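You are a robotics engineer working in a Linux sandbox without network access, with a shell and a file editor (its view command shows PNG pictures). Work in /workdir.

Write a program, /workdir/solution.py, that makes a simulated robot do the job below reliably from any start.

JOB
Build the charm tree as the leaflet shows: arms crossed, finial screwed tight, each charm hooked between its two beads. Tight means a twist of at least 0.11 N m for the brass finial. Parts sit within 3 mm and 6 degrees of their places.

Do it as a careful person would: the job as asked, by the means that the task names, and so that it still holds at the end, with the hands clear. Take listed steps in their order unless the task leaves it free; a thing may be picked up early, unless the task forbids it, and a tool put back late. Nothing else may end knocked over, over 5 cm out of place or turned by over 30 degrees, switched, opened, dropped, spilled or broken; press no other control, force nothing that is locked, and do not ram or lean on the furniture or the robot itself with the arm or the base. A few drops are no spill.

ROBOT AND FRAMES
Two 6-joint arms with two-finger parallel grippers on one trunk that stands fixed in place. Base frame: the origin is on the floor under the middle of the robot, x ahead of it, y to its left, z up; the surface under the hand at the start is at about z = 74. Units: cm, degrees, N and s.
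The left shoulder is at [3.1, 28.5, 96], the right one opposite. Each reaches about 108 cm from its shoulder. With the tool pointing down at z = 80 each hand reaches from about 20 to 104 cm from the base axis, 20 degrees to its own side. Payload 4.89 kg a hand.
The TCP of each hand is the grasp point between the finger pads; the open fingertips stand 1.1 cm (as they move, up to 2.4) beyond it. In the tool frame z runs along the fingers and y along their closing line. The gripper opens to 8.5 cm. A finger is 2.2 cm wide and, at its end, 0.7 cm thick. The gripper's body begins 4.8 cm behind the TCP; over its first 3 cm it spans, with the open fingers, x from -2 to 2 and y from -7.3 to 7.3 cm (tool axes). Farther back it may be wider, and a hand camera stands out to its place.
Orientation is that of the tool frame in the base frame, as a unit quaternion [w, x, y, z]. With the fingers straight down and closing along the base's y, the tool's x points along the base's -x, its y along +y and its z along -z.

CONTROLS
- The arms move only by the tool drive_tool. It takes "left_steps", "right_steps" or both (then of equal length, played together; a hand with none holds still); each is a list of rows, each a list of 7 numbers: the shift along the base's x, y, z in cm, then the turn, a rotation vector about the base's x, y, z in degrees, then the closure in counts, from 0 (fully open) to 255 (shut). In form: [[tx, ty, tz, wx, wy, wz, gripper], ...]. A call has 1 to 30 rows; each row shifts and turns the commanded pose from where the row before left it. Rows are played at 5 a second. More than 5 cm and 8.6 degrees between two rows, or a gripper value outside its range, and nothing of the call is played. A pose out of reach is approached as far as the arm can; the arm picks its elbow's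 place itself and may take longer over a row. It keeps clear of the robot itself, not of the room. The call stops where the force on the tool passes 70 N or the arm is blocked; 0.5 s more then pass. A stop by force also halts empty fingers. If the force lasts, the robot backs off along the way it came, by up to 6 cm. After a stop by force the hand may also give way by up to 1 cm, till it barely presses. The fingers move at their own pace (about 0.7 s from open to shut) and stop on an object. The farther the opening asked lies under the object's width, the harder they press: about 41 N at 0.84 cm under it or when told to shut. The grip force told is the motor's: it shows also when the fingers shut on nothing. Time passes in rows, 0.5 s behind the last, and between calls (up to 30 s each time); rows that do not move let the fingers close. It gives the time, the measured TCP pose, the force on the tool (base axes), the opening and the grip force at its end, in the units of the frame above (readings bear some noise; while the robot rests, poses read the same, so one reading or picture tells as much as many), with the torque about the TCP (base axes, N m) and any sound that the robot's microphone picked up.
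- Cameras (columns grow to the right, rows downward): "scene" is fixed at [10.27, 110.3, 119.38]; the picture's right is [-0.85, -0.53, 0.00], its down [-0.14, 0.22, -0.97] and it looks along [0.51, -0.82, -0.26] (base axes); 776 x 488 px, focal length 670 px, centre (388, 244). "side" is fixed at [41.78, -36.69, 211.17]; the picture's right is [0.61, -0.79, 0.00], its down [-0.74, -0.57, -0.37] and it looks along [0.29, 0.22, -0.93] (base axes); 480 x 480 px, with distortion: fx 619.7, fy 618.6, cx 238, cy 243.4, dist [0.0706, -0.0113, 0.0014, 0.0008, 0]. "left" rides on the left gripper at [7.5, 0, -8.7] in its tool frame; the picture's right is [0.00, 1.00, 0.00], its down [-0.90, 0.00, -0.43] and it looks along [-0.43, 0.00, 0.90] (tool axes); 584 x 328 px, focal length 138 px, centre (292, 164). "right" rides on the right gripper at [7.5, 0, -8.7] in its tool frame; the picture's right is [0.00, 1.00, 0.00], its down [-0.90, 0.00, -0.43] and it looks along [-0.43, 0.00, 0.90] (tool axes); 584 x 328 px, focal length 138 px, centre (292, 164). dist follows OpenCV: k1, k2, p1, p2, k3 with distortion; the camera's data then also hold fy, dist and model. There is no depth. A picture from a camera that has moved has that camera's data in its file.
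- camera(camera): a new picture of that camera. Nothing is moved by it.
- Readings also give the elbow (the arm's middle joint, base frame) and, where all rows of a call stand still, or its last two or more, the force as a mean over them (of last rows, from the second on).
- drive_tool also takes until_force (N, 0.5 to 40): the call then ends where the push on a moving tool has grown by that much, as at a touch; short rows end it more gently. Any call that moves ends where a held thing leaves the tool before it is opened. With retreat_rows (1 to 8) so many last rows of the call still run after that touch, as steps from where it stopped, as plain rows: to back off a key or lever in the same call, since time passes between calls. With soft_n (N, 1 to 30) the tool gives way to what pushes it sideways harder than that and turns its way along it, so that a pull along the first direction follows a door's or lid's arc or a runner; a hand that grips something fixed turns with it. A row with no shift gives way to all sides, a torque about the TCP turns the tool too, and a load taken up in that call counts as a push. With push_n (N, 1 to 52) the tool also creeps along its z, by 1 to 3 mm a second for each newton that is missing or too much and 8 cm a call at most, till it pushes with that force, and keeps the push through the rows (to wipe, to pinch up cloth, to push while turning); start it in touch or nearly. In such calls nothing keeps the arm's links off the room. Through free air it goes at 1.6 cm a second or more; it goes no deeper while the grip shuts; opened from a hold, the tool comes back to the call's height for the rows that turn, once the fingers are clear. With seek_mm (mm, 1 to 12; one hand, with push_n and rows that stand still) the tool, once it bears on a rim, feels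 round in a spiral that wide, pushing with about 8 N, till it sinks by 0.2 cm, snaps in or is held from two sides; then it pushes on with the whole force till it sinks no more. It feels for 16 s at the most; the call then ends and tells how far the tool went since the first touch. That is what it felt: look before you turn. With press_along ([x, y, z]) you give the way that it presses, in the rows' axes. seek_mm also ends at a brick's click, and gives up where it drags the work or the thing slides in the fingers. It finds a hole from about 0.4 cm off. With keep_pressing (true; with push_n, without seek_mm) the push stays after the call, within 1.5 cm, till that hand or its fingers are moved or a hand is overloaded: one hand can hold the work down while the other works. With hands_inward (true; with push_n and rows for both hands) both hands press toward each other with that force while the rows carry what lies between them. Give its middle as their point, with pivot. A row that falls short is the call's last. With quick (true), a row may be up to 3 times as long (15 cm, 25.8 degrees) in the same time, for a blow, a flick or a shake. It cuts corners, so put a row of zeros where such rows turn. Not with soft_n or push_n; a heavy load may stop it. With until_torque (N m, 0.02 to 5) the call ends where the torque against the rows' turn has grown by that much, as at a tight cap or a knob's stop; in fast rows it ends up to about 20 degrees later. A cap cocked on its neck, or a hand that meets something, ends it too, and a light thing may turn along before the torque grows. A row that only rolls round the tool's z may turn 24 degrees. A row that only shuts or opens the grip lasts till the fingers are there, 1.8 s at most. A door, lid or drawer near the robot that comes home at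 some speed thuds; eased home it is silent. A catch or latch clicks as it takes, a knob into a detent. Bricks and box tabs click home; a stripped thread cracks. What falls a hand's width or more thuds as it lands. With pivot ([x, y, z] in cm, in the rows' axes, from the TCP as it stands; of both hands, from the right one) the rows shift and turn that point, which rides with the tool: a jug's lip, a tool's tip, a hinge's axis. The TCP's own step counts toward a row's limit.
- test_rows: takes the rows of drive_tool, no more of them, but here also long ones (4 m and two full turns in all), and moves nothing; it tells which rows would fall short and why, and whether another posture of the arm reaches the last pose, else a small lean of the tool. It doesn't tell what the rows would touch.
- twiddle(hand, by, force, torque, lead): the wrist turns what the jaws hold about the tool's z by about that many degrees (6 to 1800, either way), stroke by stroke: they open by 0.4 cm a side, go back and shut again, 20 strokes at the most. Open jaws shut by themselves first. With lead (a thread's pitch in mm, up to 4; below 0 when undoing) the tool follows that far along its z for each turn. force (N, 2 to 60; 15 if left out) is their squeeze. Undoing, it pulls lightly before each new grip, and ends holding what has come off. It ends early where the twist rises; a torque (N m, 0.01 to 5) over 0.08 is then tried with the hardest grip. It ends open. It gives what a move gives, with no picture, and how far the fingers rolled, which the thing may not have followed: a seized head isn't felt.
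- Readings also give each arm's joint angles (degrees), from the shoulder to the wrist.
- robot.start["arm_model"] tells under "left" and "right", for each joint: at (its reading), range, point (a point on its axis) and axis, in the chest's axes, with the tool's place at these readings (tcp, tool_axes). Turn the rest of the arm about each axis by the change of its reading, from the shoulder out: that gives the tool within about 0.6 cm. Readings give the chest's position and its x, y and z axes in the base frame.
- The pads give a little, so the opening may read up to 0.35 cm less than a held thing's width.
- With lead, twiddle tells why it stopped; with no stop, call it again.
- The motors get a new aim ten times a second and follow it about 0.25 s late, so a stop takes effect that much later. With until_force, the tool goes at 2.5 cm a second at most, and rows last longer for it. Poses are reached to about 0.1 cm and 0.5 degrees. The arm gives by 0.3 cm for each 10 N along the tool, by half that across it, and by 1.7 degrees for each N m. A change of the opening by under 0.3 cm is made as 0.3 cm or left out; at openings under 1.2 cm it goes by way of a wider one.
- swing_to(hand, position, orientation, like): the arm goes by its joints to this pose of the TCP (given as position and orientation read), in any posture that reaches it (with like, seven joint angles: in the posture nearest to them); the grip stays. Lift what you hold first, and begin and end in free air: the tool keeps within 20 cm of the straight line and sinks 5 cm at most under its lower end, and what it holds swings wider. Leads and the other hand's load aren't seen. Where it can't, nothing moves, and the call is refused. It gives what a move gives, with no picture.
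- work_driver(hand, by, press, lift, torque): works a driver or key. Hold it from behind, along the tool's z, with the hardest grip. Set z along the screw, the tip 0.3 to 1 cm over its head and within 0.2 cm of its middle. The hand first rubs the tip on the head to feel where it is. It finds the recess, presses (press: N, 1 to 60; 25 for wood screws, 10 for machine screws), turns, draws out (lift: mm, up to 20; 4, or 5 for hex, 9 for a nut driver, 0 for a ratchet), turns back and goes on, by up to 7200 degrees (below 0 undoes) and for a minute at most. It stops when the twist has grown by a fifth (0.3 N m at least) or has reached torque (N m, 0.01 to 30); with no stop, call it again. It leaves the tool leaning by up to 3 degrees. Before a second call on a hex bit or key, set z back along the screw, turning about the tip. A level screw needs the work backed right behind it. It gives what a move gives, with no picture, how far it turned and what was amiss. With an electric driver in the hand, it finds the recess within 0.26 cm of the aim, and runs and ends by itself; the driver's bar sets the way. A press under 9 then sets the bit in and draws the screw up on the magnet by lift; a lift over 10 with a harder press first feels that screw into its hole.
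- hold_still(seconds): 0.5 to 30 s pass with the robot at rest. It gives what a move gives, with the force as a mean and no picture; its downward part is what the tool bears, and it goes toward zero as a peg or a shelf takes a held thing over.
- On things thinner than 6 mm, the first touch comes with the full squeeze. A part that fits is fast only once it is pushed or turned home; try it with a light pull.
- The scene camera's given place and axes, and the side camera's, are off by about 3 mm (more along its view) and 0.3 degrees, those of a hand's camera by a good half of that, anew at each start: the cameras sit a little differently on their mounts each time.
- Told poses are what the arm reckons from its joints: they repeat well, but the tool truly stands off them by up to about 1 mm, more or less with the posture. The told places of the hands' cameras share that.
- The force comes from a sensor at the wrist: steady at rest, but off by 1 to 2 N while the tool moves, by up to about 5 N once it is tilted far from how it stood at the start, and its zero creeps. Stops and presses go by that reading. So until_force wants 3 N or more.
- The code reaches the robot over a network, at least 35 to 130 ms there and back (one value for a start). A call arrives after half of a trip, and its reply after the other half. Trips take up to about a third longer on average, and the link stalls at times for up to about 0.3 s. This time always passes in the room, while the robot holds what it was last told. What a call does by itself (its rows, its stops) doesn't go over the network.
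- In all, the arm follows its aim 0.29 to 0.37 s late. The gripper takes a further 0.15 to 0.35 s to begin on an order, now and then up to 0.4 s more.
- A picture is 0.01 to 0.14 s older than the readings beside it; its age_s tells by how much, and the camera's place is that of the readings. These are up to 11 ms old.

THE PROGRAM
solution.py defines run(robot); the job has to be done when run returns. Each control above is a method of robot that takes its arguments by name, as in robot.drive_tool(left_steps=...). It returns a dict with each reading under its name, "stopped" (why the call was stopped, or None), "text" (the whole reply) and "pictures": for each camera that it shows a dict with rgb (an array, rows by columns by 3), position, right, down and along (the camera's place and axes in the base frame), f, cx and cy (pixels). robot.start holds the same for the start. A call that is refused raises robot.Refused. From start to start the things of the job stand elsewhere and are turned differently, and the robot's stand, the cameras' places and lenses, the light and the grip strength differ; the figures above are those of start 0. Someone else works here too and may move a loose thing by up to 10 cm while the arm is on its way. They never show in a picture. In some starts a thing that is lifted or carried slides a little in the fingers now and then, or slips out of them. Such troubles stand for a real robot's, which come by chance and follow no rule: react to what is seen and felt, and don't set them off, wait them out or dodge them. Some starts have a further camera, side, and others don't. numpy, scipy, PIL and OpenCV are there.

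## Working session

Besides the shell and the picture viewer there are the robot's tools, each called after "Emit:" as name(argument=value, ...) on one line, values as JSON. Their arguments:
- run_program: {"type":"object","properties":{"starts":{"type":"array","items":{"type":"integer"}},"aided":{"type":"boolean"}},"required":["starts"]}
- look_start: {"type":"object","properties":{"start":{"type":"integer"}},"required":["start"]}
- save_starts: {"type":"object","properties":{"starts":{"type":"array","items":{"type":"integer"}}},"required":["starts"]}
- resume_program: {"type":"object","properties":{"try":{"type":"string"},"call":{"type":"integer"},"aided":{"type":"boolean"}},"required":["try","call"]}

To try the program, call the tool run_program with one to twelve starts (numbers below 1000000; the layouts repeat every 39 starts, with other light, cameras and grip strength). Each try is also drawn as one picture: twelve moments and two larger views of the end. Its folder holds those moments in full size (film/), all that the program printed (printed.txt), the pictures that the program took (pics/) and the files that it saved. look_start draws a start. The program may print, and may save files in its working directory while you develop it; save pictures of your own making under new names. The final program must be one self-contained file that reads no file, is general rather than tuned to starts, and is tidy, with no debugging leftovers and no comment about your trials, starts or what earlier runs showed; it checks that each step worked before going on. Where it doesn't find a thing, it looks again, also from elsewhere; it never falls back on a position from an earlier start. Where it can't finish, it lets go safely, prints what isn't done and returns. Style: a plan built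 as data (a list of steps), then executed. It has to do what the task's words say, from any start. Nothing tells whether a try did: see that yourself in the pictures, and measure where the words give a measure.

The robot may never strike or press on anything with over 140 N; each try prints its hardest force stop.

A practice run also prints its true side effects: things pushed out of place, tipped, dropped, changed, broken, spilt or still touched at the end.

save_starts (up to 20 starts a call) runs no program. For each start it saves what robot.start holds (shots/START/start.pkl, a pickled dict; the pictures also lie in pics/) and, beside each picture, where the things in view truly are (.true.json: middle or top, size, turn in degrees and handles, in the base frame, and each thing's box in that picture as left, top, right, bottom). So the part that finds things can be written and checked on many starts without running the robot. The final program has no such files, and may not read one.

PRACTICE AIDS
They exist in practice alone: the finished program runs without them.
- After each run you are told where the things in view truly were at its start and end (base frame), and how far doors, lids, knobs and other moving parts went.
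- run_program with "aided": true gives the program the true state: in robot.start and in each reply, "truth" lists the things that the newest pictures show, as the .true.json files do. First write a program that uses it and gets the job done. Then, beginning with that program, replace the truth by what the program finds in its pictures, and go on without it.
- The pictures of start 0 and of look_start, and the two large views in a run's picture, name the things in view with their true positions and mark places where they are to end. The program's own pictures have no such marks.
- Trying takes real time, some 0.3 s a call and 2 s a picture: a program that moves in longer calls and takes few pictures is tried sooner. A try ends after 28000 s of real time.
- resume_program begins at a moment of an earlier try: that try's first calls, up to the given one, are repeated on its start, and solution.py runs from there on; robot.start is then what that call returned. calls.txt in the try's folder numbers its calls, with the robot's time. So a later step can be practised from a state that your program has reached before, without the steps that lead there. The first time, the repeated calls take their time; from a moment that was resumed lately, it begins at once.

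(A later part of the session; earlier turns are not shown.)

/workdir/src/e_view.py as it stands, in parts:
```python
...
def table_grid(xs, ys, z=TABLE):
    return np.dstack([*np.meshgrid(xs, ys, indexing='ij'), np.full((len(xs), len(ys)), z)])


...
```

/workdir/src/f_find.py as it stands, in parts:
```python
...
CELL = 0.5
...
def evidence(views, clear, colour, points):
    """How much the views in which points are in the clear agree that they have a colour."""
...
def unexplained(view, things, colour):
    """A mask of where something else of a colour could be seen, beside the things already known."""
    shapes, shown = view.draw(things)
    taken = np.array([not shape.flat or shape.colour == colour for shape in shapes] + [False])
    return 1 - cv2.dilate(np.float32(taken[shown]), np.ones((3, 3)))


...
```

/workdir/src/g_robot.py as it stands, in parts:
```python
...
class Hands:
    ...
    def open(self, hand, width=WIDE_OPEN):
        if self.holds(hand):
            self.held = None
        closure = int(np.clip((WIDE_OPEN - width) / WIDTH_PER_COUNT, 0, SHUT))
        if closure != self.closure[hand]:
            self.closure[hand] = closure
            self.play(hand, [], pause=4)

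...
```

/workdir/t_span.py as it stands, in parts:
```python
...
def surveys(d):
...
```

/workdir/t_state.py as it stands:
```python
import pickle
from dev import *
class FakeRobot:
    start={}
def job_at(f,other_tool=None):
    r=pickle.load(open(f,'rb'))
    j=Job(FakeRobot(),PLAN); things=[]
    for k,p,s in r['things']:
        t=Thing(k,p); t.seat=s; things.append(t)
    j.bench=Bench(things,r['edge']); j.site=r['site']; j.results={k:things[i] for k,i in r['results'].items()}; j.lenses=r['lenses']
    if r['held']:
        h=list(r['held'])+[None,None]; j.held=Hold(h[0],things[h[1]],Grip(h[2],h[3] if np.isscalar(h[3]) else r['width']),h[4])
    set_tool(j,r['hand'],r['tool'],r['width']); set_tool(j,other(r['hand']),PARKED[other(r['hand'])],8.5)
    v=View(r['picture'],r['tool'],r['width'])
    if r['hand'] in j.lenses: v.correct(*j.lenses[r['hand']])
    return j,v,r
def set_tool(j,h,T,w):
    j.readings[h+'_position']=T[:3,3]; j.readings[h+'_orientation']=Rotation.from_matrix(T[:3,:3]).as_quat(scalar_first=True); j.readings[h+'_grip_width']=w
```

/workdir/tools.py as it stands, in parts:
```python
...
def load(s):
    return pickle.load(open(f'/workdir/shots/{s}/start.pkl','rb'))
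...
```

```bash
cd /workdir; for s in 319 322 337 343; do echo "=== $s"; grep -n "DROP\|FAILED\|study \|survey [0-9]" runs/031_start$s/log.txt | cut -c1-190 | head -48; done
```

```text
=== 319
7:  24.3 c016 survey 16 things; tree 0 [] []
42:  95.4 c044 DROP mast travel 3 9 (82.2 18.6 90.3)
44: 100.3 c046 !! FAILED mast the mast has slipped out
55: 154.9 c072   study True loose (82.3 18.7 90.3) (82.3 18.7 84.9) mast err (-0.04 0.01 0.03) yaw -1.1 lean 0.2/0 match 0.68
56: 154.9 c072 survey 16 things; tree 1 [] []
95: 210.5 c104 DROP arm travel 8 14 (77.3 21.4 91.3)
97: 215.2 c106 !! FAILED lower arm the arm has slipped out
107: 272.4 c132   study True loose (78.2 22.0 74.7) (78.1 22.0 75.3) arm err (-0.03 0.08 0.02) yaw -0.2 lean 89.4/90 match 0.60
108: 272.4 c132 survey 16 things; tree 2 [] ['arm']
279: 766.9 c292 DROP red charm travel 3 36 (71.0 -5.3 89.8)
281: 771.7 c294 !! FAILED first red charm the red charm has slipped out
291: 825.6 c320   study True loose (72.2 -2.0 78.9) (72.8 -1.3 75.9) red charm err (-0.07 0.00 0.01) yaw -1.2 lean 82.1/82 match 0.54
292: 825.6 c320 survey 16 things; tree 8 [] ['red charm']
314: 877.1 c338 !! FAILED first red charm the red charm is not where it should be
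330: 948.4 c373   study False seat (74.7 3.4 84.9) (76.3 -1.4 81.5) yellow charm err (0.39 2.88 4.79) yaw -163.6 lean 154.1/97 match 0.01
334: 977.2 c381   study False loose (62.3 -25.9 81.5) (57.8 -25.8 81.5) red charm err (-13.35 2.88 5.02) yaw -35.1 lean 119.5/82 match 0.01
338:1020.0 c392   study True loose (69.4 -28.2 75.9) (69.5 -28.1 75.8) red charm err (0.13 -0.02 -0.08) yaw -0.5 lean 82.1/82 match 0.67
342:1056.1 c399   study True loose (77.2 -4.5 75.9) (77.2 -4.5 75.9) yellow charm err (-0.04 0.02 -0.02) yaw -1.7 lean 96.2/97 match 0.50
343:1056.1 c399 survey 16 things; tree 7 [] ['red charm', 'yellow charm']
368:1100.6 c417 !! FAILED second yellow charm no yellow charm is seen that can be brought to its place
384:1173.5 c452   study True loose (64.8 28.6 78.5) (64.8 28.6 78.5) green charm err (-0.03 0.02 -0.02) yaw 5.8 lean 0.0/0 match 0.52
388:1206.9 c462   study True loose (69.5 -28.1 75.8) (69.4 -28.1 75.8) red charm err (0.11 -0.02 -0.08) yaw -0.2 lean 82.2/82 match 0.66
392:1241.8 c471   study True loose (77.2 -4.5 75.9) (77.2 -4.5 75.8) yellow charm err (-0.05 0.01 -0.09) yaw -0.6 lean 96.8/97 match 0.42
393:1241.8 c471 survey 16 things; tree 7 [] ['red charm', 'yellow charm']
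397:1241.8 c471 !! FAILED second yellow charm no yellow charm is seen that can be brought to its place
413:1328.9 c509   study True loose (69.4 -28.1 75.8) (69.5 -28.1 75.8) red charm err (0.12 -0.02 -0.09) yaw -0.6 lean 82.1/82 match 0.68
417:1361.0 c518   study True loose (77.2 -4.5 75.8) (77.1 -4.5 75.8) yellow charm err (-0.06 0.01 -0.08) yaw -1.4 lean 96.7/97 match 0.39
418:1361.0 c518 survey 16 things; tree 7 [] ['red charm', 'yellow charm']
422:1361.0 c518 !! FAILED second yellow charm no yellow charm is seen that can be brought to its place
438:1444.3 c556   study True loose (69.5 -28.1 75.8) (69.5 -28.1 75.8) red charm err (0.12 -0.03 -0.05) yaw -0.7 lean 82.0/82 match 0.67
442:1478.1 c565   study True loose (77.1 -4.5 75.8) (77.1 -4.5 75.8) yellow charm err (-0.07 0.03 -0.12) yaw 0.0 lean 97.0/97 match 0.41
443:1478.1 c565 survey 16 things; tree 7 [] ['red charm', 'yellow charm']
447:1478.1 c565 !! FAILED second yellow charm no yellow charm is seen that can be brought to its place
463:1563.9 c603   study True loose (69.5 -28.1 75.8) (69.5 -28.1 75.8) red charm err (0.11 -0.02 -0.09) yaw -0.4 lean 82.1/82 match 0.67
467:1598.6 c612   study True loose (77.1 -4.5 75.8) (77.1 -4.5 75.8) yellow charm err (-0.07 0.03 -0.09) yaw -1.7 lean 96.5/97 match 0.39
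468:1598.6 c612 survey 16 things; tree 7 [] ['red charm', 'yellow charm']
472:1598.6 c612 !! FAILED second yellow charm no yellow charm is seen that can be brought to its place
488:1683.7 c650   study True loose (69.5 -28.1 75.8) (69.5 -28.1 75.8) red charm err (0.11 -0.03 -0.07) yaw -0.2 lean 82.2/82 match 0.66
492:1717.9 c659   study True loose (77.1 -4.5 75.8) (77.1 -4.5 75.8) yellow charm err (-0.07 0.05 -0.09) yaw -2.0 lean 96.2/97 match 0.39
493:1717.9 c659 survey 16 things; tree 7 [] ['red charm', 'yellow charm']
=== 322
7:  26.5 c016 survey 16 things; tree 0 [] []
45: 103.1 c046 DROP mast travel 2 12 (98.8 2.8 90.9)
47: 109.1 c048 !! FAILED mast the mast has slipped out
64: 208.3 c090   study False loose (98.7 2.8 90.8) (98.0 1.6 90.6) mast err (9.55 -2.04 15.57) yaw -39.5 lean 97.5/90 match 0.01
68: 244.5 c097   study True loose (88.5 3.4 75.0) (88.5 3.6 75.0) mast err (-0.05 0.06 0.00) yaw -0.0 lean 90.0/90 match 0.74
69: 244.5 c097 survey 16 things; tree 1 [] ['mast']
109: 312.3 c131 DROP arm travel 4 15 (84.7 17.4 83.8)
111: 317.4 c133 !! FAILED lower arm the arm has slipped out
121: 380.5 c159   study True loose (81.8 17.4 74.7) (81.8 17.6 74.7) arm err (0.00 0.06 0.00) yaw -0.0 lean 0.0/180 match 0.54
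122: 380.5 c159 survey 16 things; tree 2 [] []
158: 442.3 c190 !! FAILED spacer the spacer has slipped out
168: 504.2 c215   study True loose (81.0 -1.4 76.0) (80.7 -0.7 77.6) spacer err (-0.16 -0.03 0.02) yaw 0.0 lean 1.1/0 match 0.78
169: 504.2 c215 survey 16 things; tree 3 [] []
175: 511.6 c218 !! FAILED spacer the spacer is not where it should be
191: 596.1 c254   study True loose (80.7 -0.7 77.6) (83.0 1.5 75.2) spacer err (-0.09 0.04 0.00) yaw 0.0 lean 90.0/90 match 0.70
192: 596.1 c254 survey 16 things; tree 3 [] ['spacer']
202: 617.1 c261 !! FAILED spacer the spacer is not rightly in the fingers
212: 682.2 c288   study True loose (83.2 1.5 75.2) (83.0 1.4 75.2) spacer err (-0.05 -0.02 0.00) yaw 0.0 lean 90.0/90 match 0.71
213: 682.2 c288 survey 16 things; tree 3 [] ['spacer']
366:1203.2 c432 DROP red charm travel 16 18 (69.1 -14.7 89.3)
368:1208.1 c434 !! FAILED second red charm the red charm has slipped out
381:1268.4 c466 survey 15 things; tree 9 ['red charm'] []
383:1268.4 c466 !! FAILED second red charm no red charm is seen that can be brought to its place
396:1318.0 c493 survey 15 things; tree 9 ['red charm'] []
398:1318.0 c493 !! FAILED second red charm no red charm is seen that can be brought to its place
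411:1367.2 c520 survey 15 things; tree 9 ['red charm'] []
413:1367.2 c520 !! FAILED second red charm no red charm is seen that can be brought to its place
426:1415.4 c547 survey 15 things; tree 9 ['red charm'] []
428:1415.4 c547 !! FAILED second red charm no red charm is seen that can be brought to its place
441:1464.7 c574 survey 15 things; tree 9 ['red charm'] []
443:1464.7 c574 !! FAILED second red charm no red charm is seen that can be brought to its place
456:1514.1 c601 survey 15 things; tree 9 ['red charm'] []
=== 337
7:  25.8 c016 survey 16 things; tree 0 [] []
22:  72.2 c027 DROP foot travel 5 7 (72.8 3.0 76.7)
25:  77.1 c029 !! FAILED foot the foot has slipped out
32: 112.3 c048 survey 16 things; tree 0 [] []
91: 232.4 c099 DROP arm travel 11 16 (77.9 11.0 94.0)
93: 237.3 c101 !! FAILED lower arm the arm has slipped out
103: 294.8 c128   study True loose (78.1 11.4 74.7) (78.0 11.4 75.2) arm err (-0.03 -0.01 0.10) yaw -0.1 lean 16.6/17 match 0.58
104: 294.8 c128 survey 16 things; tree 2 [] []
216: 684.5 c237 DROP yellow charm travel 17 30 (66.1 -8.0 106.8)
218: 689.7 c239 !! FAILED first yellow charm the yellow charm has slipped out
234: 796.1 c278   study False loose (61.4 71.5 75.9) (56.7 76.5 76.5) yellow charm err (-25.32 92.62 -3.03) yaw 93.6 lean 66.0/0 match 0.02
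238: 823.2 c286   study False loose (75.9 -47.0 84.3) (76.1 -51.1 86.8) yellow charm err (-5.65 -36.91 6.93) yaw -87.0 lean 86.8/0 match 0.01
242: 840.0 c293   study False loose (66.5 72.1 75.9) (61.2 76.8 76.5) yellow charm err (-21.02 92.64 -2.70) yaw 156.5 lean 46.7/0 match 0.02
246: 853.1 c299   study False loose (58.9 74.6 75.9) (54.7 79.6 76.5) yellow charm err (-27.59 95.54 -2.81) yaw -168.7 lean 53.6/0 match 0.02
247: 853.1 c299 survey 15 things; tree 6 ['yellow charm'] []
270: 896.5 c318 !! FAILED second yellow charm no yellow charm is seen that can be brought to its place
286: 995.4 c354   study False loose (61.7 71.5 75.9) (56.4 76.5 76.3) yellow charm err (-14.60 72.63 -9.12) yaw -122.3 lean 61.0/2 match 0.01
290:1010.1 c360   study False loose (58.9 74.9 75.9) (53.3 79.0 77.8) yellow charm err (-16.89 75.96 -7.78) yaw -90.2 lean 72.2/2 match 0.02
294:1027.8 c367   study False loose (62.1 70.0 77.5) (55.6 75.2 78.7) yellow charm err (-15.34 71.83 -7.31) yaw 158.6 lean 95.7/2 match 0.01
298:1053.9 c375   study False loose (82.6 -45.8 81.5) (84.2 -51.8 80.0) yellow charm err (14.59 -56.59 -6.36) yaw -153.5 lean 116.4/2 match 0.02
299:1053.9 c375 survey 15 things; tree 7 ['yellow charm'] []
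301:1053.9 c375 !! FAILED second yellow charm no yellow charm is seen that can be brought to its place
317:1150.8 c409   study False loose (61.2 71.4 75.9) (56.8 76.5 76.3) yellow charm err (-13.61 73.11 -8.94) yaw -156.4 lean 46.4/2 match 0.02
321:1168.6 c416   study False loose (61.3 69.8 77.5) (56.7 64.4 75.2) yellow charm err (-13.84 59.51 -10.38) yaw -133.7 lean 69.2/2 match 0.03
325:1194.9 c424   study False loose (75.9 -46.5 84.3) (72.9 -47.9 90.4) yellow charm err (2.78 -50.87 4.24) yaw 100.9 lean 106.5/2 match 0.01
329:1220.6 c432   study False loose (82.5 -46.0 81.5) (83.6 -51.6 81.0) yellow charm err (14.00 -56.36 -5.35) yaw -123.5 lean 117.5/2 match 0.01
330:1220.6 c432 survey 15 things; tree 7 ['yellow charm'] []
332:1220.6 c432 !! FAILED second yellow charm no yellow charm is seen that can be brought to its place
348:1312.3 c466   study False loose (65.1 72.1 75.9) (60.0 76.1 77.7) yellow charm err (-10.59 72.52 -7.47) yaw -149.0 lean 43.6/2 match 0.01
352:1323.9 c472   study False loose (68.2 72.1 75.9) (62.8 76.8 76.2) yellow charm err (-7.76 72.99 -8.77) yaw 51.5 lean 29.1/2 match 0.02
356:1337.8 c478   study False loose (61.5 71.6 75.9) (56.5 76.6 76.3) yellow charm err (-14.25 72.92 -8.87) yaw 42.0 lean 46.6/2 match 0.02
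360:1355.6 c485   study False loose (62.4 69.9 77.5) (57.3 74.1 75.9) yellow charm err (-13.40 70.53 -9.23) yaw -48.2 lean 43.0/2 match 0.01
361:1355.6 c485 survey 15 things; tree 7 ['yellow charm'] []
363:1355.6 c485 !! FAILED second yellow charm no yellow charm is seen that can be brought to its place
379:1448.7 c520   study False loose (61.2 71.5 75.9) (56.6 76.9 76.4) yellow charm err (-13.90 73.56 -8.78) yaw -130.0 lean 47.5/2 match 0.02
383:1461.1 c526   study False loose (67.0 72.1 75.9) (62.7 77.0 77.6) yellow charm err (-8.08 73.20 -7.66) yaw -155.8 lean 47.3/2 match 0.02
387:1486.4 c534   study False loose (83.2 -46.3 80.1) (84.3 -52.0 79.3) yellow charm err (14.71 -56.75 -7.16) yaw 133.9 lean 120.1/2 match 0.01
391:1503.7 c541   study False loose (59.1 70.5 78.7) (57.5 64.3 75.3) yellow charm err (-13.31 59.57 -10.49) yaw -81.8 lean 85.6/2 match 0.02
392:1503.7 c541 survey 15 things; tree 7 ['yellow charm'] []
394:1503.7 c541 !! FAILED second yellow charm no yellow charm is seen that can be brought to its place
410:1599.6 c576   study False loose (61.5 71.5 75.9) (56.4 78.2 77.0) yellow charm err (-14.28 74.18 -8.04) yaw 71.1 lean 32.1/2 match 0.02
414:1615.3 c583   study False loose (67.0 72.1 75.9) (61.9 76.0 76.2) yellow charm err (-8.66 72.53 -8.92) yaw 4.0 lean 39.1/2 match 0.01
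418:1628.3 c589   study False loose (58.9 74.7 75.9) (51.9 78.5 76.4) yellow charm err (-18.89 75.22 -9.22) yaw -57.2 lean 74.8/2 match 0.02
422:1642.3 c595   study False loose (61.4 70.1 77.5) (56.3 76.3 77.2) yellow charm err (-14.10 73.24 -8.33) yaw 165.5 lean 66.9/2 match 0.01
423:1642.3 c595 survey 15 things; tree 7 ['yellow charm'] []
425:1642.3 c595 !! FAILED second yellow charm no yellow charm is seen that can be brought to its place
441:1740.9 c630   study False loose (61.2 71.3 75.9) (56.9 76.3 76.3) yellow charm err (-13.60 72.93 -8.93) yaw -7.2 lean 46.4/2 match 0.02
445:1757.4 c637   study False loose (66.7 72.1 75.9) (59.7 76.2 78.3) yellow charm err (-10.76 72.77 -6.86) yaw -129.3 lean 44.1/2 match 0.03
=== 343
7:  26.4 c016 survey 16 things; tree 0 [] []
22:  77.8 c028 DROP foot travel 2 4 (77.2 -0.9 76.8)
25:  83.0 c030 !! FAILED foot the foot has slipped out
32: 114.3 c048 survey 16 things; tree 0 [] []
40: 159.3 c055 !! FAILED foot the foot is not where it should be
47: 183.8 c070 survey 16 things; tree 0 [] []
108: 308.1 c125 DROP arm travel 6 12 (81.3 10.1 91.1)
110: 313.3 c127 !! FAILED lower arm the arm has slipped out
126: 404.5 c167   study False loose (92.2 62.4 77.5) (91.7 62.1 74.4) arm err (20.73 36.93 -0.34) yaw 84.4 lean 93.7/0 match 0.05
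130: 425.6 c174   study False loose (76.7 70.3 77.5) (76.4 69.1 78.5) arm err (5.44 43.87 3.76) yaw 75.3 lean 51.7/0 match 0.04
134: 444.9 c181   study False loose (80.0 70.6 77.5) (81.0 68.3 77.7) arm err (10.01 43.11 2.95) yaw 88.1 lean 31.2/0 match 0.04
138: 466.2 c188   study False loose (76.7 72.0 76.3) (79.2 71.5 78.9) arm err (8.21 46.27 4.16) yaw -77.0 lean 30.5/0 match 0.06
139: 466.2 c188 survey 15 things; tree 2 ['arm'] []
182: 547.9 c228 !! FAILED upper arm no arm is seen that can be brought to its place
198: 638.4 c265   study False loose (77.3 70.2 77.5) (77.7 70.3 79.0) arm err (3.12 63.87 2.84) yaw 72.2 lean 33.0/172 match 0.07
202: 658.6 c271   study False loose (83.0 70.5 77.5) (83.7 70.5 79.1) arm err (9.11 64.12 2.94) yaw 39.3 lean 37.0/172 match 0.04
206: 682.4 c278   study False loose (86.9 60.4 76.3) (87.5 62.1 74.5) arm err (12.93 55.73 -1.74) yaw 49.3 lean 115.7/172 match 0.05
210: 697.7 c284   study False loose (75.9 67.4 76.3) (77.4 65.9 78.9) arm err (2.76 59.47 2.74) yaw 59.0 lean 69.6/172 match 0.02
211: 697.7 c284 survey 15 things; tree 4 ['arm'] []
213: 697.7 c284 !! FAILED upper arm no arm is seen that can be brought to its place
229: 790.4 c320   study False loose (79.0 60.6 74.7) (80.2 62.3 74.5) arm err (5.60 55.89 -1.66) yaw 58.7 lean 160.2/172 match 0.07
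233: 806.0 c326   study False loose (92.6 60.0 76.3) (92.8 62.7 75.0) arm err (18.19 56.35 -1.19) yaw 53.4 lean 46.5/172 match 0.06
237: 820.8 c332   study False loose (92.1 62.4 77.5) (91.2 62.2 74.7) arm err (16.63 55.84 -1.46) yaw 46.4 lean 88.2/172 match 0.06
241: 842.8 c339   study False loose (76.7 72.1 76.3) (75.6 71.1 78.5) arm err (0.99 64.73 2.33) yaw 40.3 lean 30.4/172 match 0.03
242: 842.8 c339 survey 15 things; tree 4 ['arm'] []
244: 842.8 c339 !! FAILED upper arm no arm is seen that can be brought to its place
260: 932.9 c375   study False loose (77.3 70.3 77.5) (79.8 70.6 79.2) arm err (5.16 64.18 3.05) yaw 71.0 lean 143.9/172 match 0.07
264: 953.4 c381   study False loose (83.3 70.5 77.5) (87.1 71.0 79.2) arm err (12.48 64.62 3.00) yaw 79.1 lean 146.1/172 match 0.09
268: 973.7 c388   study False loose (80.2 70.5 77.5) (80.5 70.1 78.9) arm err (5.90 63.72 2.71) yaw 41.2 lean 32.0/172 match 0.04
272: 994.6 c395   study False loose (76.8 71.9 76.3) (76.8 70.9 78.5) arm err (2.24 64.45 2.35) yaw 38.2 lean 26.4/172 match 0.04
273: 994.6 c395 survey 15 things; tree 4 ['arm'] []
275: 994.6 c395 !! FAILED upper arm no arm is seen that can be brought to its place
291:1078.0 c431   study False loose (76.8 70.4 77.5) (79.2 70.8 79.3) arm err (4.58 64.40 3.14) yaw 72.0 lean 35.5/172 match 0.07
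295:1097.9 c438   study False loose (80.8 70.6 77.5) (81.1 69.9 78.7) arm err (6.49 63.52 2.54) yaw 38.9 lean 31.1/172 match 0.04
299:1119.1 c445   study False loose (76.7 72.1 76.3) (77.2 71.1 78.6) arm err (2.62 64.71 2.43) yaw 37.9 lean 153.8/172 match 0.04
303:1141.1 c452   study False loose (84.1 70.6 77.5) (83.0 71.1 79.7) arm err (8.40 64.69 3.48) yaw 17.9 lean 145.5/172 match 0.06
304:1141.1 c452 survey 15 things; tree 4 ['arm'] []
306:1141.1 c452 !! FAILED upper arm no arm is seen that can be brought to its place
322:1230.3 c488   study False loose (77.3 70.4 77.5) (78.7 67.2 77.1) arm err (4.12 60.76 0.92) yaw 53.6 lean 58.1/172 match 0.02
326:1249.0 c495   study False loose (92.6 64.5 76.3) (89.2 61.6 75.8) arm err (14.57 55.21 -0.42) yaw 51.5 lean 110.6/172 match 0.06
330:1272.3 c502   study False loose (80.1 70.6 77.5) (80.4 69.8 78.8) arm err (5.84 63.38 2.58) yaw 40.0 lean 150.7/172 match 0.04
334:1295.8 c509   study False loose (87.3 60.5 76.3) (87.6 62.7 75.1) arm err (13.00 56.33 -1.09) yaw 53.3 lean 144.1/172 match 0.06
335:1295.8 c509 survey 15 things; tree 4 ['arm'] []
337:1295.8 c509 !! FAILED upper arm no arm is seen that can be brought to its place
353:1376.2 c544   study False loose (91.5 62.4 77.5) (91.2 64.6 76.7) arm err (16.64 58.16 0.48) yaw 54.1 lean 40.1/172 match 0.06
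357:1396.4 c551   study False loose (76.6 70.2 77.5) (78.1 70.6 79.3) arm err (3.48 64.18 3.08) yaw 71.9 lean 36.8/172 match 0.07
361:1415.9 c558   study False loose (76.8 71.8 76.3) (76.1 70.9 78.5) arm err (1.46 64.54 2.27) yaw 39.8 lean 152.2/172 match 0.04
365:1434.9 c564   study False loose (83.7 70.5 77.5) (86.6 70.2 79.1) arm err (12.00 63.83 2.85) yaw 80.7 lean 148.6/172 match 0.09
```

View /workdir/runs/031_start319/film.png

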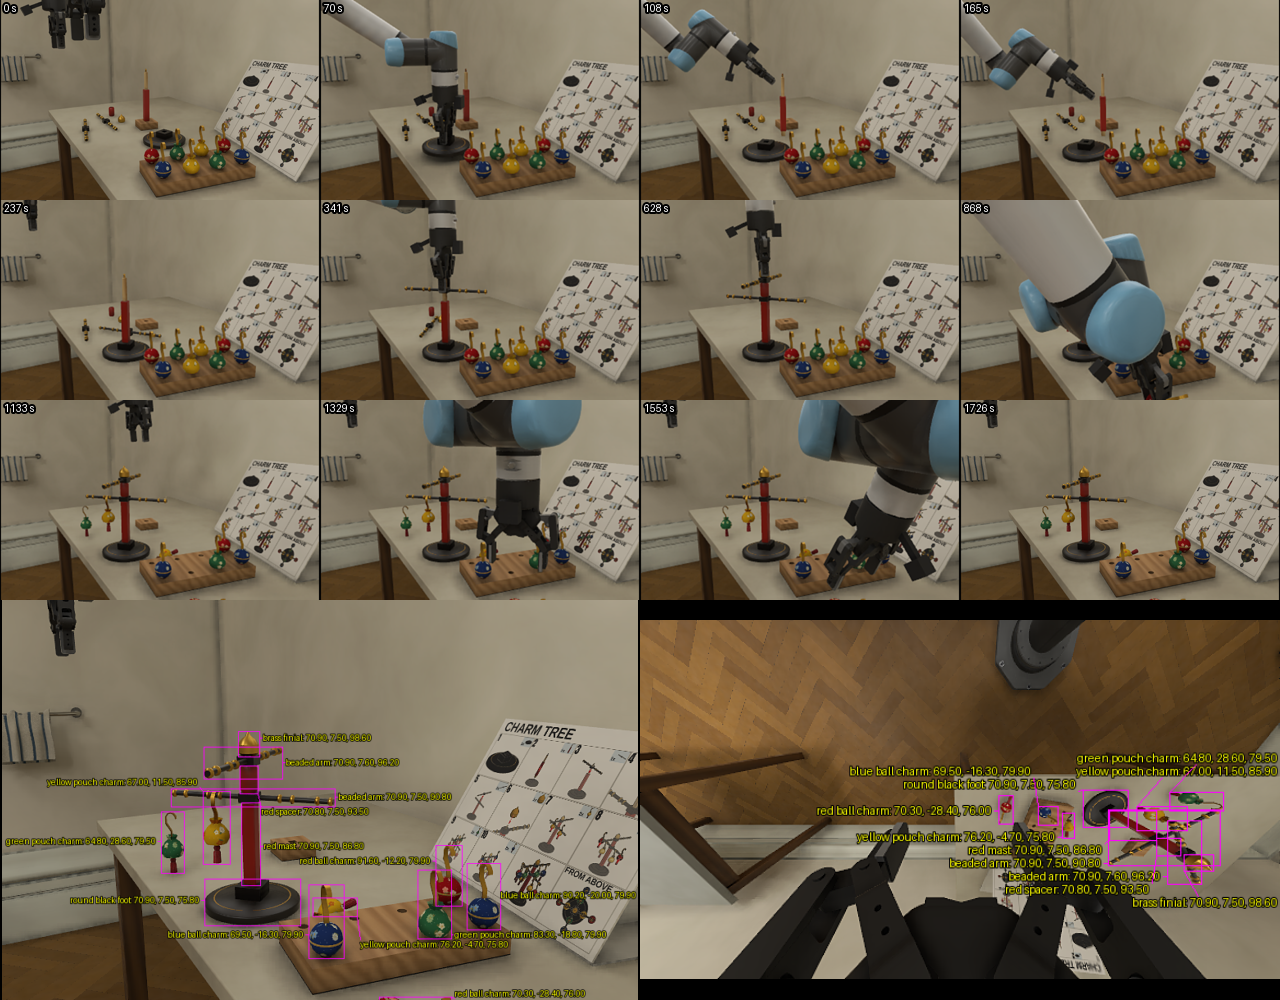

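```bash
cd /workdir && for r in 013 015 018 019 020 021 022 023 024 025 026 027; do for d in runs/${r}_start*; do [ -f $d/printed.txt ] && grep -H -v "is built" $d/printed.txt | sed 's#runs/##; s#/printed.txt##' | uniq -c | cut -c1-130; done; done 2>/dev/null; sed -n 276,345p runs/031_start319/log.txt | cut -c1-220
```

```text
      1 013_start1:foot: the right hand did not arrive: stopped in row 6 (right hand): the held thing left the tool; the commanded
      1 013_start1:mast: the mast does not go on
      4 013_start1:mast: no such part is seen within reach
      1 013_start1:Not done: mast, lower arm, spacer, upper arm, finial, finial tight, first yellow charm, second yellow charm, fi
      5 013_start10:second yellow charm: the right hand has no clear way
      1 013_start10:Not done: second yellow charm
      1 013_start12:lower arm: the arm is not where it should be
      1 013_start2:foot: the foot is not where it should be
      1 013_start5:lower arm: the arm is not rightly in the fingers
      1 018_start117:upper arm: the arm has slipped out
      1 018_start132:lower arm: the arm has slipped out
      6 018_start141:mast: no mast is seen that can be brought to its place
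      1 018_start141:Not done: mast, lower arm, spacer, upper arm, finial, finial tight, first yellow charm, second yellow charm, 
      1 018_start146:foot: the foot is not where it should be
      1 018_start147:foot: the foot is not where it should be
      1 018_start149:finial: the finial has slipped out
      1 019_start141:upper arm: the arm is not where it should be
      1 019_start158:upper arm: the arm is not where it should be
      1 019_start189:mast: the mast does not go on
      1 019_start189:upper arm: the arm has slipped out
      1 019_start190:finial: the finial has slipped out
      1 020_start169:finial: the finial has slipped out
      1 021_start196:foot: the foot has slipped out
      1 021_start204:second blue charm: the blue charm has slipped out
      1 021_start205:finial: the finial has slipped out
      1 021_start213:second green charm: the green charm has slipped out
      1 021_start215:foot: the foot is not where it should be
      1 021_start218:upper arm: the arm is not where it should be
      1 022_start1001:finial: the finial has slipped out
      1 022_start1005:lower arm: the arm is not where it should be
      1 022_start1015:second red charm: the red charm has slipped out
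      1 022_start1022:second blue charm: the blue charm has slipped out
      1 023_start2030:finial: the finial has slipped out
      1 023_start2031:finial: the finial has slipped out
      1 023_start2034:spacer: the spacer is not where it should be
      1 023_start2034:first blue charm: the blue charm has slipped out
      6 023_start2034:second blue charm: no blue charm is seen that can be brought to its place
      1 023_start2034:Not done: second blue charm, inspection
      1 023_start2044:spacer: the spacer has slipped out
      1 025_start3003:upper arm: the arm has slipped out
      1 025_start3005:upper arm: the arm has slipped out
      1 025_start3009:lower arm: the arm has slipped out
      2 025_start3009:first yellow charm: the yellow charm cannot be brought to its place as it is held
      1 025_start3013:lower arm: the arm is not where it should be
      1 025_start3020:lower arm: the arm has slipped out
      1 025_start3030:foot: the foot has slipped out
      1 025_start3030:finial: the finial has slipped out
      1 025_start3030:first yellow charm: the yellow charm cannot be brought to its place as it is held
      1 025_start3030:first yellow charm: the yellow charm is not where it should be
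      1 025_start3035:finial: the finial has slipped out
      1 026_start4019:foot: the foot is not where it should be
      1 026_start4019:upper arm: the arm has slipped out
      1 026_start4041:lower arm: the arm has slipped out
      1 026_start4044:spacer: the spacer is not where it should be
      1 027_start4060:upper arm: the arm is not where it should be
      1 027_start4067:spacer: the spacer has slipped out
      2 027_start4068:finial: the finial has slipped out
      1 027_start4071:finial: the finial has slipped out
      1 027_start4073:finial: the finial has slipped out
      5 027_start4073:finial: no finial is seen that can be brought to its place
      1 027_start4073:Not done: finial, finial tight, first yellow charm, second yellow charm, first red charm, second red charm, 
 759.8 c291   gauge (0.00 0.00 0.00) turn -0.0 before red charm err (0.13 0.03 -0.01) yaw 0.0 lean 0.5/0 after red charm err (0.13 0.03 -0.01) yaw 0.0 lean 0.5/0
 759.8 c291   took red charm right 1.88 F (-0.3 0.1 -1.2)
 759.8 c291   choose red charm {} right cost 1.6 lean 0 tilt 0 width 1.90 closing 90 to lean 0 5.1s
 766.9 c292 DROP red charm travel 3 36 (71.0 -5.3 89.8)
 771.7 c294 SETBACK in travel_to the red charm has slipped out
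 771.7 c294 !! FAILED first red charm the red charm has slipped out
 784.4 c301 look v094 right look_around-survey (71.0 -24.0 110.0) tilt 0
 786.7 c303 look v095 right look_around-survey (91.0 -15.9 108.0) tilt 15
 795.4 c307 look v096 left look_around-survey (71.0 32.0 110.0) tilt 0
 797.8 c309 look v097 left look_around-survey (93.1 34.1 108.0) tilt 20
 800.1 c311 look v098 left look_around-survey (91.0 11.9 108.0) tilt 20
 802.5 c313 look v099 left look_around-survey (72.0 6.0 110.0) tilt 0
 811.4 c315 look v100 left study-new (70.9 -6.0 87.9) tilt 25
 820.0 c318 look v101 left study-new (72.2 -2.0 93.9) tilt 0
 825.6 c320 look v102 left study-new (64.5 -2.0 85.3) tilt 50
 825.6 c320   study True loose (72.2 -2.0 78.9) (72.8 -1.3 75.9) red charm err (-0.07 0.00 0.01) yaw -1.2 lean 82.1/82 match 0.54
 825.6 c320 survey 16 things; tree 8 [] ['red charm']
 825.6 c320 == STEP first red charm real 1800
 825.6 c320   choose red charm {} None 0.0s
 825.6 c320   choose red charm {'rescue': True} right cost 6.7 lean 82 tilt 15 width 3.80 closing 105 to lean 82 6.1s
 849.9 c324 look v103 right take-new (72.6 -3.3 83.1) tilt 15
 849.9 c324   locate 1 moved (0.10 -0.01 0.00) red charm err (0.03 -0.01 0.01) yaw -1.1 lean 82.1/82 match 0.58
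 854.2 c327 look v104 right take-new (72.8 -1.8 77.2) tilt 15
 854.2 c327   locate 1 moved (0.02 0.04 0.00) red charm err (0.03 0.04 0.01) yaw -1.3 lean 82.1/82 match 0.45
 856.6 c329 look v105 right take-new (72.9 -1.8 77.2) tilt 15
 856.6 c329   seen (-0.00 -0.01 0.00 -0.01 0.26 0.05) match 0.43 red charm err (0.03 0.04 0.01) yaw -1.3 lean 82.1/82
 858.8 c331 look v106 right take-new (72.9 -1.7 80.4) tilt 15
 858.8 c331   seen (0.00 0.00 0.00 0.00 0.00 0.00) match 0.67 red charm err (0.07 -0.04 -0.00) yaw -1.2 lean 82.0/82
 858.8 c331   gauge (0.00 0.00 -0.00) turn 0.0 before red charm err (0.07 -0.04 -0.00) yaw -1.2 lean 82.0/82 after red charm err (0.07 -0.04 -0.00) yaw -1.2 lean 82.0/82
 858.8 c331   took red charm right 3.71 F (0.4 -0.1 -2.0)
 858.8 c331   choose red charm {} right cost 2.9 lean 82 tilt 15 width 3.80 closing 105 to lean 82 2.9s
 868.4 c333 look v107 right set_down-new (68.8 -28.5 78.8) tilt 15
 868.4 c333   seen (0.00 0.00 0.00 0.00 0.00 0.00) match 0.73 red charm err (0.03 0.03 0.05) yaw -0.4 lean 82.0/82
 868.4 c333   gauge (0.00 0.00 0.00) turn 0.0 before red charm err (0.03 0.03 0.05) yaw -0.4 lean 82.0/82 after red charm err (0.03 0.03 0.05) yaw -0.4 lean 82.0/82
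 872.0 c335   stop: stopped in row 8 (right hand): FORCE | [] ('(0.0 0.8 -0.8)', '(74.34 -30.45 76.60)', 3.71)
 877.1 c338 look v108 right set_down-new (67.2 -28.4 82.9) tilt 15
 877.1 c338 SETBACK in locate the red charm is not where it should be
 877.1 c338 SETBACK in set_down the red charm is not where it should be
 877.1 c338 !! FAILED first red charm the red charm is not where it should be
 884.0 c342 look v109 right look_around-survey (71.0 -24.0 110.0) tilt 0
 886.4 c344 look v110 right look_around-survey (90.9 -16.0 108.0) tilt 15
 893.2 c347 look v111 left look_around-survey (71.0 32.0 110.0) tilt 0
 895.6 c349 look v112 left look_around-survey (93.0 34.0 108.0) tilt 20
 898.1 c351 look v113 left look_around-survey (91.0 12.0 108.0) tilt 20
 900.5 c353 look v114 left look_around-survey (71.9 6.0 110.0) tilt 0
 907.3 c355 look v115 left look_around-survey (82.0 20.1 108.0) tilt 5
 910.1 c357 look v116 left look_around-survey (84.0 52.0 108.0) tilt 5
 913.7 c359 look v117 left look_around-survey (62.9 17.9 108.0) tilt 10
 920.6 c362 look v118 right look_around-survey (78.0 -6.0 109.0) tilt 5
 923.8 c364 look v119 right look_around-survey (84.0 -42.0 108.0) tilt 5
 926.9 c366 look v120 right look_around-survey (63.0 -12.0 108.0) tilt 10
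 932.1 c368 look v121 right study-new (75.2 -0.8 94.0) tilt 25
 942.5 c371 look v122 right study-new (74.6 3.4 100.0) tilt 0
 948.4 c373 look v123 right study-new (64.2 -1.3 94.6) tilt 50
 948.4 c373   study False seat (74.7 3.4 84.9) (76.3 -1.4 81.5) yellow charm err (0.39 2.88 4.79) yaw -163.6 lean 154.1/97 match 0.01
 962.0 c376 look v124 left study-new (58.1 -25.9 90.5) tilt 25
 966.7 c378 look v125 left study-new (64.4 -22.2 90.5) tilt 25
 977.2 c381 look v126 right study-new (62.7 -30.1 90.5) tilt 25
 977.2 c381   study False loose (62.3 -25.9 81.5) (57.8 -25.8 81.5) red charm err (-13.35 2.88 5.02) yaw -35.1 lean 119.5/82 match 0.01
 997.6 c385 look v127 left study-new (65.2 -28.2 85.0) tilt 25
1009.2 c389 look v128 right study-new (69.9 -32.4 84.9) tilt 25
1020.0 c392 look v129 right study-new (69.4 -28.2 85.9) tilt 0
1020.0 c392   study True loose (69.4 -28.2 75.9) (69.5 -28.1 75.8) red charm err (0.13 -0.02 -0.08) yaw -0.5 lean 82.1/82 match 0.67
1045.2 c395 look v130 left study-new (77.2 -4.5 85.9) tilt 0
1049.7 c397 look v131 left study-new (69.6 -4.4 82.3) tilt 50
1056.1 c399 look v132 left study-new (77.2 -4.5 85.9) tilt 0
1056.1 c399   study True loose (77.2 -4.5 75.9) (77.2 -4.5 75.9) yellow charm err (-0.04 0.02 -0.02) yaw -1.7 lean 96.2/97 match 0.50
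1056.1 c399 survey 16 things; tree 7 [] ['red charm', 'yellow charm']
1056.1 c399 == STEP second yellow charm real 2064
1056.1 c399   choose yellow charm {} None 0.1s
```

```bash
cd /workdir && cat t_span.py; cat edges.json | head -c 600; ls -d runs/*/ | wc -l; for d in runs/*/; do [ -f $d/v001.pkl ] && echo -n "$(basename $d) "; done; df -h . | tail -1
```

```text
from t_state import *
import glob,re,sys
def surveys(d):
    ks=[int(m.group(1)) for m in re.finditer(r'look v(\d+) right look_around-survey \(7[01]\.\d -2[34]',open(d+'/log.txt').read())]
    for k in ks:
        fs=[d+'/v%03d.pkl'%i for i in range(k,k+6)]
        try: rs=[pickle.load(open(f,'rb')) for f in fs]
        except FileNotFoundError: continue
        if not all(r['tag'].startswith('look_around') for r in rs): continue
        lenses=pickle.load(open(sorted(glob.glob(d+'/v*.pkl'))[-1],'rb'))['lenses']
        yield k,[View(r['picture'],r['tool'],r['width']).correct(*lenses[r['hand']]) for r in rs]
if __name__=='__main__':
    out={}
    for d in sorted(glob.glob('runs/01[3567]_start*[0-9]')):
        for k,vs in list(surveys(d))[:4]:
            xs, ys = np.arange(40, 100, CELL), np.arange(-90, 90, CELL)
            out[d,k]=evidence(vs, [unexplained(view, [], 'table') for view in vs], 'table', table_grid(xs, ys)),table_span(vs)
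    pickle.dump(out,open('v/span.pkl','wb'))
    last=None
    for (d,k),(top,(e,(a,b))) in out.items():
        print(('\n'+d[5:] if d!=last else ''),'%.2f %.0f %.0f |'%(e,a,b),end=''); last=d
{"0": 59.0, "1": 64.0, "2": 59.0, "3": 59.0, "4": 64.0, "5": 59.0, "6": 59.0, "7": 59.0, "8": 59.0, "9": 64.0, "10": 69.0, "11": 59.0, "12": 59.0, "13": 64.0, "14": 64.0, "15": 59.0, "16": 59.0, "17": 59.0, "18": 59.0, "19": 59.0, "20": 59.0, "21": 64.0, "22": 59.0, "23": 59.0, "24": 64.0, "25": 59.0, "26": 59.0, "27": 59.0, "28": 64.0, "29": 59.0, "30": 59.0, "31": 64.0, "32": 59.0, "33": 59.0, "34": 59.0, "35": 59.0, "36": 59.0, "37": 59.0, "38": 59.0}181
010_start0 010_start1 010_start10 010_start13 010_start14 010_start21 010_start24 010_start28 010_start38 010_start4 010_start6 010_start9 013_start1 013_start10 013_start11 013_start12 013_start13 013_start14 013_start2 013_start3 013_start5 013_start6 013_start7 013_start8 014_start12 014_start13 014_start16 014_start2 014_start6 014_start7 015_start1 015_start10 015_start17 015_start9 016_start16 016_start18 016_start19 016_start35 016_start36 016_start37 017_start20 017_start22 017_start23 017_start25 017_start26 017_start27 017_start37 017_start38 018_start117 018_start120 018_start121 018_start125 018_start132 018_start138 018_start141 018_start145 018_start146 018_start147 018_start148 018_start149 019_start141 019_start158 019_start161 019_start162 019_start163 019_start167 019_start168 019_start169 019_start170 019_start189 019_start190 020_start162 020_start169 020_start170 020_start189 021_start196 021_start204 021_start205 021_start211 021_start212 021_start213 021_start214 021_start215 021_start217 021_start218 021_start220 021_start221 024_start2034 028_start17 028_start22 028_start5 029_start12 029_start17 029_start22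 029_start30 029_start5 029_start9 030_start275 030_start279 030_start283 030_start286 030_start290 030_start294 030_start297 030_start301 030_start304 030_start307 030_start309 030_start311 031_start294 031_start313 031_start316 031_start319 031_start322 031_start325 031_start328 031_start331 031_start334 031_start337 031_start340 031_start343 /dev/vda        252G   16G   66G  20% /
```

```bash
cd /workdir && cat > t_tmp.py <<'E'
from t_state import *
np.set_printoptions(precision=1,suppress=True,linewidth=200)
d='runs/031_start319'
ims=[]
for i in range(100,110):
    j,v,r=job_at(f'{d}/v{i:03d}.pkl')
    print(i,r['tag'],r['hand'],r['tool'][:3,3],'z',r['tool'][:3,2],'y',r['tool'][:3,1],r['width'],[(t['centre'],t.get('tilt'),t['yaw']) for t in r['truth'] if 'yellow' in t['name']])
    ims.append(r['picture']['rgb'])
import cv2
cv2.imwrite('v/a319.png',np.vstack([np.hstack(ims[k:k+2]) for k in (2,4,6)])[...,::-1])
E
python3 t_tmp.py; grep -n "^3[23][0-9]" runs/031_start319/calls.txt | cut -c1-200 | head -20
```

```text
100 study-new left [70.9 -6.  87.9] z [ 0.1  0.4 -0.9] y [-1.   0.3  0. ] 8.53 [([75.0, 3.5, 85.9], 2, 43.0), ([67.0, 11.4, 85.9], 1, 44.0)]
101 study-new left [72.2 -2.  93.9] z [-0. -0. -1.] y [ 1.   0.3 -0. ] 8.53 [([75.0, 3.5, 85.9], 2, 43.0), ([67.0, 11.4, 85.9], 1, 44.0)]
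102 study-new left [64.5 -2.  85.3] z [ 0.8  0.  -0.6] y [-0.  1.  0.] 8.53 [([75.0, 3.5, 85.9], 2, 43.0), ([67.0, 11.4, 85.9], 1, 44.0)]
103 take-new right [72.6 -3.3 83.1] z [ 0.   0.3 -1. ] y [-1.   0.1  0. ] 5.83 [([75.0, 3.5, 85.9], 2, 43.0), ([67.0, 11.4, 85.9], 1, 44.0)]
104 take-new right [72.8 -1.8 77.2] z [ 0.   0.3 -1. ] y [-1.   0.1 -0. ] 5.83 [([75.0, 3.5, 85.9], 2, 43.0), ([67.0, 11.4, 85.9], 1, 44.0)]
105 take-new right [72.9 -1.8 77.2] z [ 0.   0.3 -1. ] y [-1.   0.1 -0. ] 3.71 [([75.0, 3.5, 85.9], 2, 43.0), ([67.0, 11.4, 85.9], 1, 44.0)]
106 take-new right [72.9 -1.7 80.4] z [ 0.   0.3 -1. ] y [-1.   0.1 -0. ] 3.71 [([74.8, 3.5, 86.1], 4, 43.0), ([67.0, 11.4, 85.9], 1, 44.0)]
107 set_down-new right [ 68.8 -28.5  78.8] z [ 0.3 -0.  -1. ] y [ 0.1  1.  -0. ] 3.71 [([76.2, -4.7, 75.8], 97, -68.0), ([67.0, 11.5, 85.9], 1, 44.0)]
108 set_down-new right [ 67.2 -28.4  82.9] z [ 0.3 -0.  -1. ] y [ 0.1  1.  -0. ] 5.05 [([76.2, -4.7, 75.8], 97, -68.0), ([67.0, 11.5, 85.9], 1, 44.0)]
109 look_around-survey right [ 71. -24. 110.] z [-0.  0. -1.] y [0. 1. 0.] 8.53 [([76.2, -4.7, 75.8], 97, -68.0), ([67.0, 11.5, 85.9], 1, 44.0)]
320:320 825.7 s camera
321:321 836.7 s drive_tool
322:322 844.6 s drive_tool
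323:323 849.9 s drive_tool
324:324 849.9 s camera
325:325 851.0 s drive_tool
326:326 854.2 s drive_tool
327:327 854.3 s camera
328:328 856.6 s drive_tool
329:329 856.7 s camera
330:330 858.8 s drive_tool
331:331 858.8 s camera
332:332 868.4 s drive_tool
333:333 868.4 s camera
334:334 870.0 s drive_tool
335:335 872.0 s drive_tool
336:336 873.9 s drive_tool
337:337 877.1 s drive_tool
338:338 877.2 s camera
339:339 879.5 s drive_tool
```

```bash
cd /workdir && cat > t_span2.py <<'E'
from t_span import *
out={}
for d in sorted(glob.glob('runs/0[123]*_start*[0-9]')):
    if not os.path.exists(d+'/log.txt') or d<'runs/013': continue
    try:
      for k,vs in list(surveys(d))[:2]:
        xs, ys = np.arange(40, 100, CELL), np.arange(-90, 90, CELL)
        out[d,k]=evidence(vs, [unexplained(view, [], 'table') for view in vs], 'table', table_grid(xs, ys))
    except Exception as e: print(d,e)
pickle.dump(out,open('v/span2.pkl','wb')); print(len(out))
E
sed -i '1a import os' t_span2.py; time python3 t_span2.py
```

```text
211
real	0m39.426s
user	0m30.034s
sys	0m4.790s
```

```bash
cd /workdir && cat > t_span3.py <<'E'
import pickle,numpy as np,cv2
out=pickle.load(open('v/span2.pkl','rb')); CELL=.5
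xs, ys = np.arange(40, 100, CELL), np.arange(-90, 90, CELL)
rows=[]; ims=[]
for (d,k),top in out.items():
    across = np.percentile(top[:, abs(ys) < 40], 70, axis=1)
    near = np.argmax(np.cumsum(across.max() / 2 - across))
    along = np.percentile(top[near + 2:near + 30], 60, axis=0)
    old=ys[along > along.max() / 2][[0, -1]]
    rim = top[near + 2:near + 8].max(0) - top[near - 6:near - 1].min(0)
    sums = np.cumsum(rim - rim.max()/3); mid=len(ys)//2
    new=ys[np.argmin(sums[:mid])], ys[mid+np.argmax(sums[mid:])]
    rows.append((int(d.split('start')[1])%39,d[5:],k,xs[near]+.25,*old,*new))
    if abs(new[1]-new[0]-120)>3: ims.append(top)
rows.sort(); last=None
for r in rows:
    print(('\n%2d e%.0f'%(r[0],r[3]) if r[0]!=last else ''),'%.0f,%.0f>%.0f,%.0f'%r[4:],end=' |'); last=r[0]
print(); print(len(ims))
if ims:
    ims=(ims[::max(1,len(ims)//12)]+[ims[0]*0]*12)[:12]
    cv2.imwrite('v/span3.png',np.uint8(255*np.clip(np.vstack([np.hstack([np.pad(i,3,constant_values=.5) for i in ims[k:k+3]]) for k in range(0,12,3)]),0,1)))
E
python3 t_span3.py
```

```text
 0 e59 -56,90>-56,66 | -56,90>-56,66 |
 1 e64 -66,90>-67,56 | -66,90>-67,56 | -66,90>-67,56 | -66,90>-67,56 | -66,90>-66,56 | -66,90>-66,56 | -66,90>-66,56 | -66,90>-66,56 |
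 2 e59 -60,90>-62,60 | -61,90>-62,60 | -61,90>-62,60 | -61,90>-62,61 | -61,90>-62,61 | -60,90>-61,61 | -60,90>-61,61 |
 3 e59 -56,90>-56,66 | -56,90>-56,66 | -56,90>-56,66 | -56,90>-56,66 |
 4 e64 -56,90>-56,66 | -56,90>-56,66 | -56,90>-57,66 | -56,90>-56,66 |
 5 e59 -56,90>-56,66 | -56,90>-56,66 | -56,90>-56,66 | -56,90>-56,66 | -56,90>-56,66 | -56,90>-56,66 | -56,90>-56,66 | -56,90>-56,66 |
 6 e59 -46,76>-46,76 | -46,76>-46,76 | -46,76>-46,76 | -46,90>-46,76 | -46,90>-46,76 | -46,90>-46,76 | -46,90>-46,76 | -46,90>-46,76 | -46,90>-46,76 | -46,76>-46,76 | -45,76>-46,76 |
 7 e59 -46,76>-46,76 | -46,76>-46,76 | -46,76>-46,76 | -46,76>-46,76 | -46,76>-46,76 | -46,90>-46,76 | -46,90>-46,76 |
 8 e59 -51,90>-52,70 | -50,90>-52,70 | -50,90>-52,71 | -50,90>-52,70 |
 9 e64 -46,90>-46,76 | -46,90>-46,76 | -46,76>-46,76 | -46,76>-46,76 | -46,90>-46,76 | -46,90>-46,76 |
10 e68 -60,90>-61,61 | -60,90>-61,61 | -60,90>-61,61 | -60,90>-61,62 | -60,90>-61,61 | -60,90>-61,61 | -60,90>-62,61 | -60,90>-62,61 | -61,90>-62,60 | -61,90>-62,60 |
11 e59 -60,90>-61,61 | -60,90>-61,61 | -60,90>-61,61 | -60,90>-61,61 |
12 e59 -56,90>-56,66 | -56,90>-56,66 | -56,90>-56,66 | -56,90>-56,66 | -56,90>-56,66 | -56,90>-56,66 | -56,90>-56,66 |
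13 e64 -61,90>-62,61 | -61,90>-62,61 | -61,90>-62,61 | -60,90>-61,62 | -60,90>-61,62 | -60,90>-61,62 | -60,90>-61,62 | -61,90>-62,61 | -61,90>-62,62 | -60,90>-61,62 | -60,90>-61,62 |
14 e64 -46,90>-46,76 | -46,90>-46,76 | -46,76>-46,76 | -46,90>-46,76 | -46,76>-46,76 | -46,76>-46,76 |
15 e59 -56,90>-56,66 | -56,90>-56,66 |
16 e59 -56,90>-56,66 | -56,90>-56,66 | -56,90>-56,66 | -56,90>-56,66 | -56,90>-56,66 | -56,90>-56,66 | -56,90>-56,66 |
17 e59 -56,90>-56,66 | -56,90>-56,66 | -56,90>-56,66 | -56,90>-56,66 | -56,90>-56,66 | -56,90>-56,66 | -56,90>-56,66 | -56,90>-56,66 | -56,90>-56,66 |
18 e59 -50,90>-52,71 | -50,90>-52,71 | -50,90>-52,72 | -50,90>-52,72 |
19 e59 -51,90>-52,70 | -51,90>-52,71 | -50,90>-51,71 | -50,90>-51,71 | -51,90>-52,70 | -51,90>-52,70 |
20 e59 -60,90>-61,61 | -60,90>-61,61 | -60,90>-61,61 | -60,90>-61,61 |
21 e64 -51,90>-52,71 | -51,90>-52,70 | -51,90>-52,70 | -51,90>-52,70 | -51,90>-52,70 | -51,90>-52,70 |
22 e59 -56,90>-56,66 | -56,90>-56,66 | -56,90>-56,66 | -56,90>-56,66 | -56,90>-56,66 | -56,90>-56,66 | -56,90>-56,66 | -56,90>-56,66 | -56,90>-56,66 | -56,90>-56,66 |
23 e59 -46,76>-46,76 | -46,76>-46,76 | -46,76>-46,76 | -46,76>-46,76 |
24 e64 -56,90>-56,66 | -56,90>-56,66 | -56,90>-56,66 | -56,90>-56,66 | -56,90>-56,66 | -56,90>-56,66 |
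25 e59 -51,90>-52,70 | -50,90>-52,70 | -50,90>-52,70 | -51,90>-52,70 | -50,90>-51,71 | -50,90>-51,71 |
26 e59 -66,90>-66,56 | -66,90>-66,56 | -66,90>-66,56 | -66,90>-66,56 |
27 e59 -55,90>-56,66 | -55,90>-56,66 |
28 e64 -51,90>-52,70 | -51,90>-52,70 | -50,90>-51,71 | -50,90>-51,71 | -51,90>-52,70 | -51,90>-52,70 |
29 e59 -50,90>-52,71 | -50,90>-52,71 |
30 e59 -56,90>-56,66 | -56,90>-56,66 | -56,90>-56,66 | -56,90>-56,66 |
31 e64 -60,90>-61,61 | -60,90>-61,61 | -60,90>-61,62 | -60,90>-61,62 | -61,90>-62,61 | -61,90>-62,61 |
32 e59 -56,90>-56,66 | -56,90>-56,66 |
33 e59 -56,90>-56,66 | -56,90>-56,66 | -56,90>-56,66 | -56,90>-56,66 |
34 e59 -50,90>-52,71 | -50,90>-51,71 | -51,90>-52,70 | -51,90>-52,70 |
35 e59 -56,90>-56,66 | -56,90>-56,66 |
36 e59 -60,90>-61,61 | -60,90>-61,61 | -60,90>-61,61 | -60,90>-61,61 |
37 e59 -56,90>-56,66 | -56,90>-56,66 | -56,90>-56,66 | -56,90>-56,66 |
38 e59 -56,90>-56,66 | -56,90>-56,66 | -56,90>-56,66 | -56,90>-56,66 |
0
```

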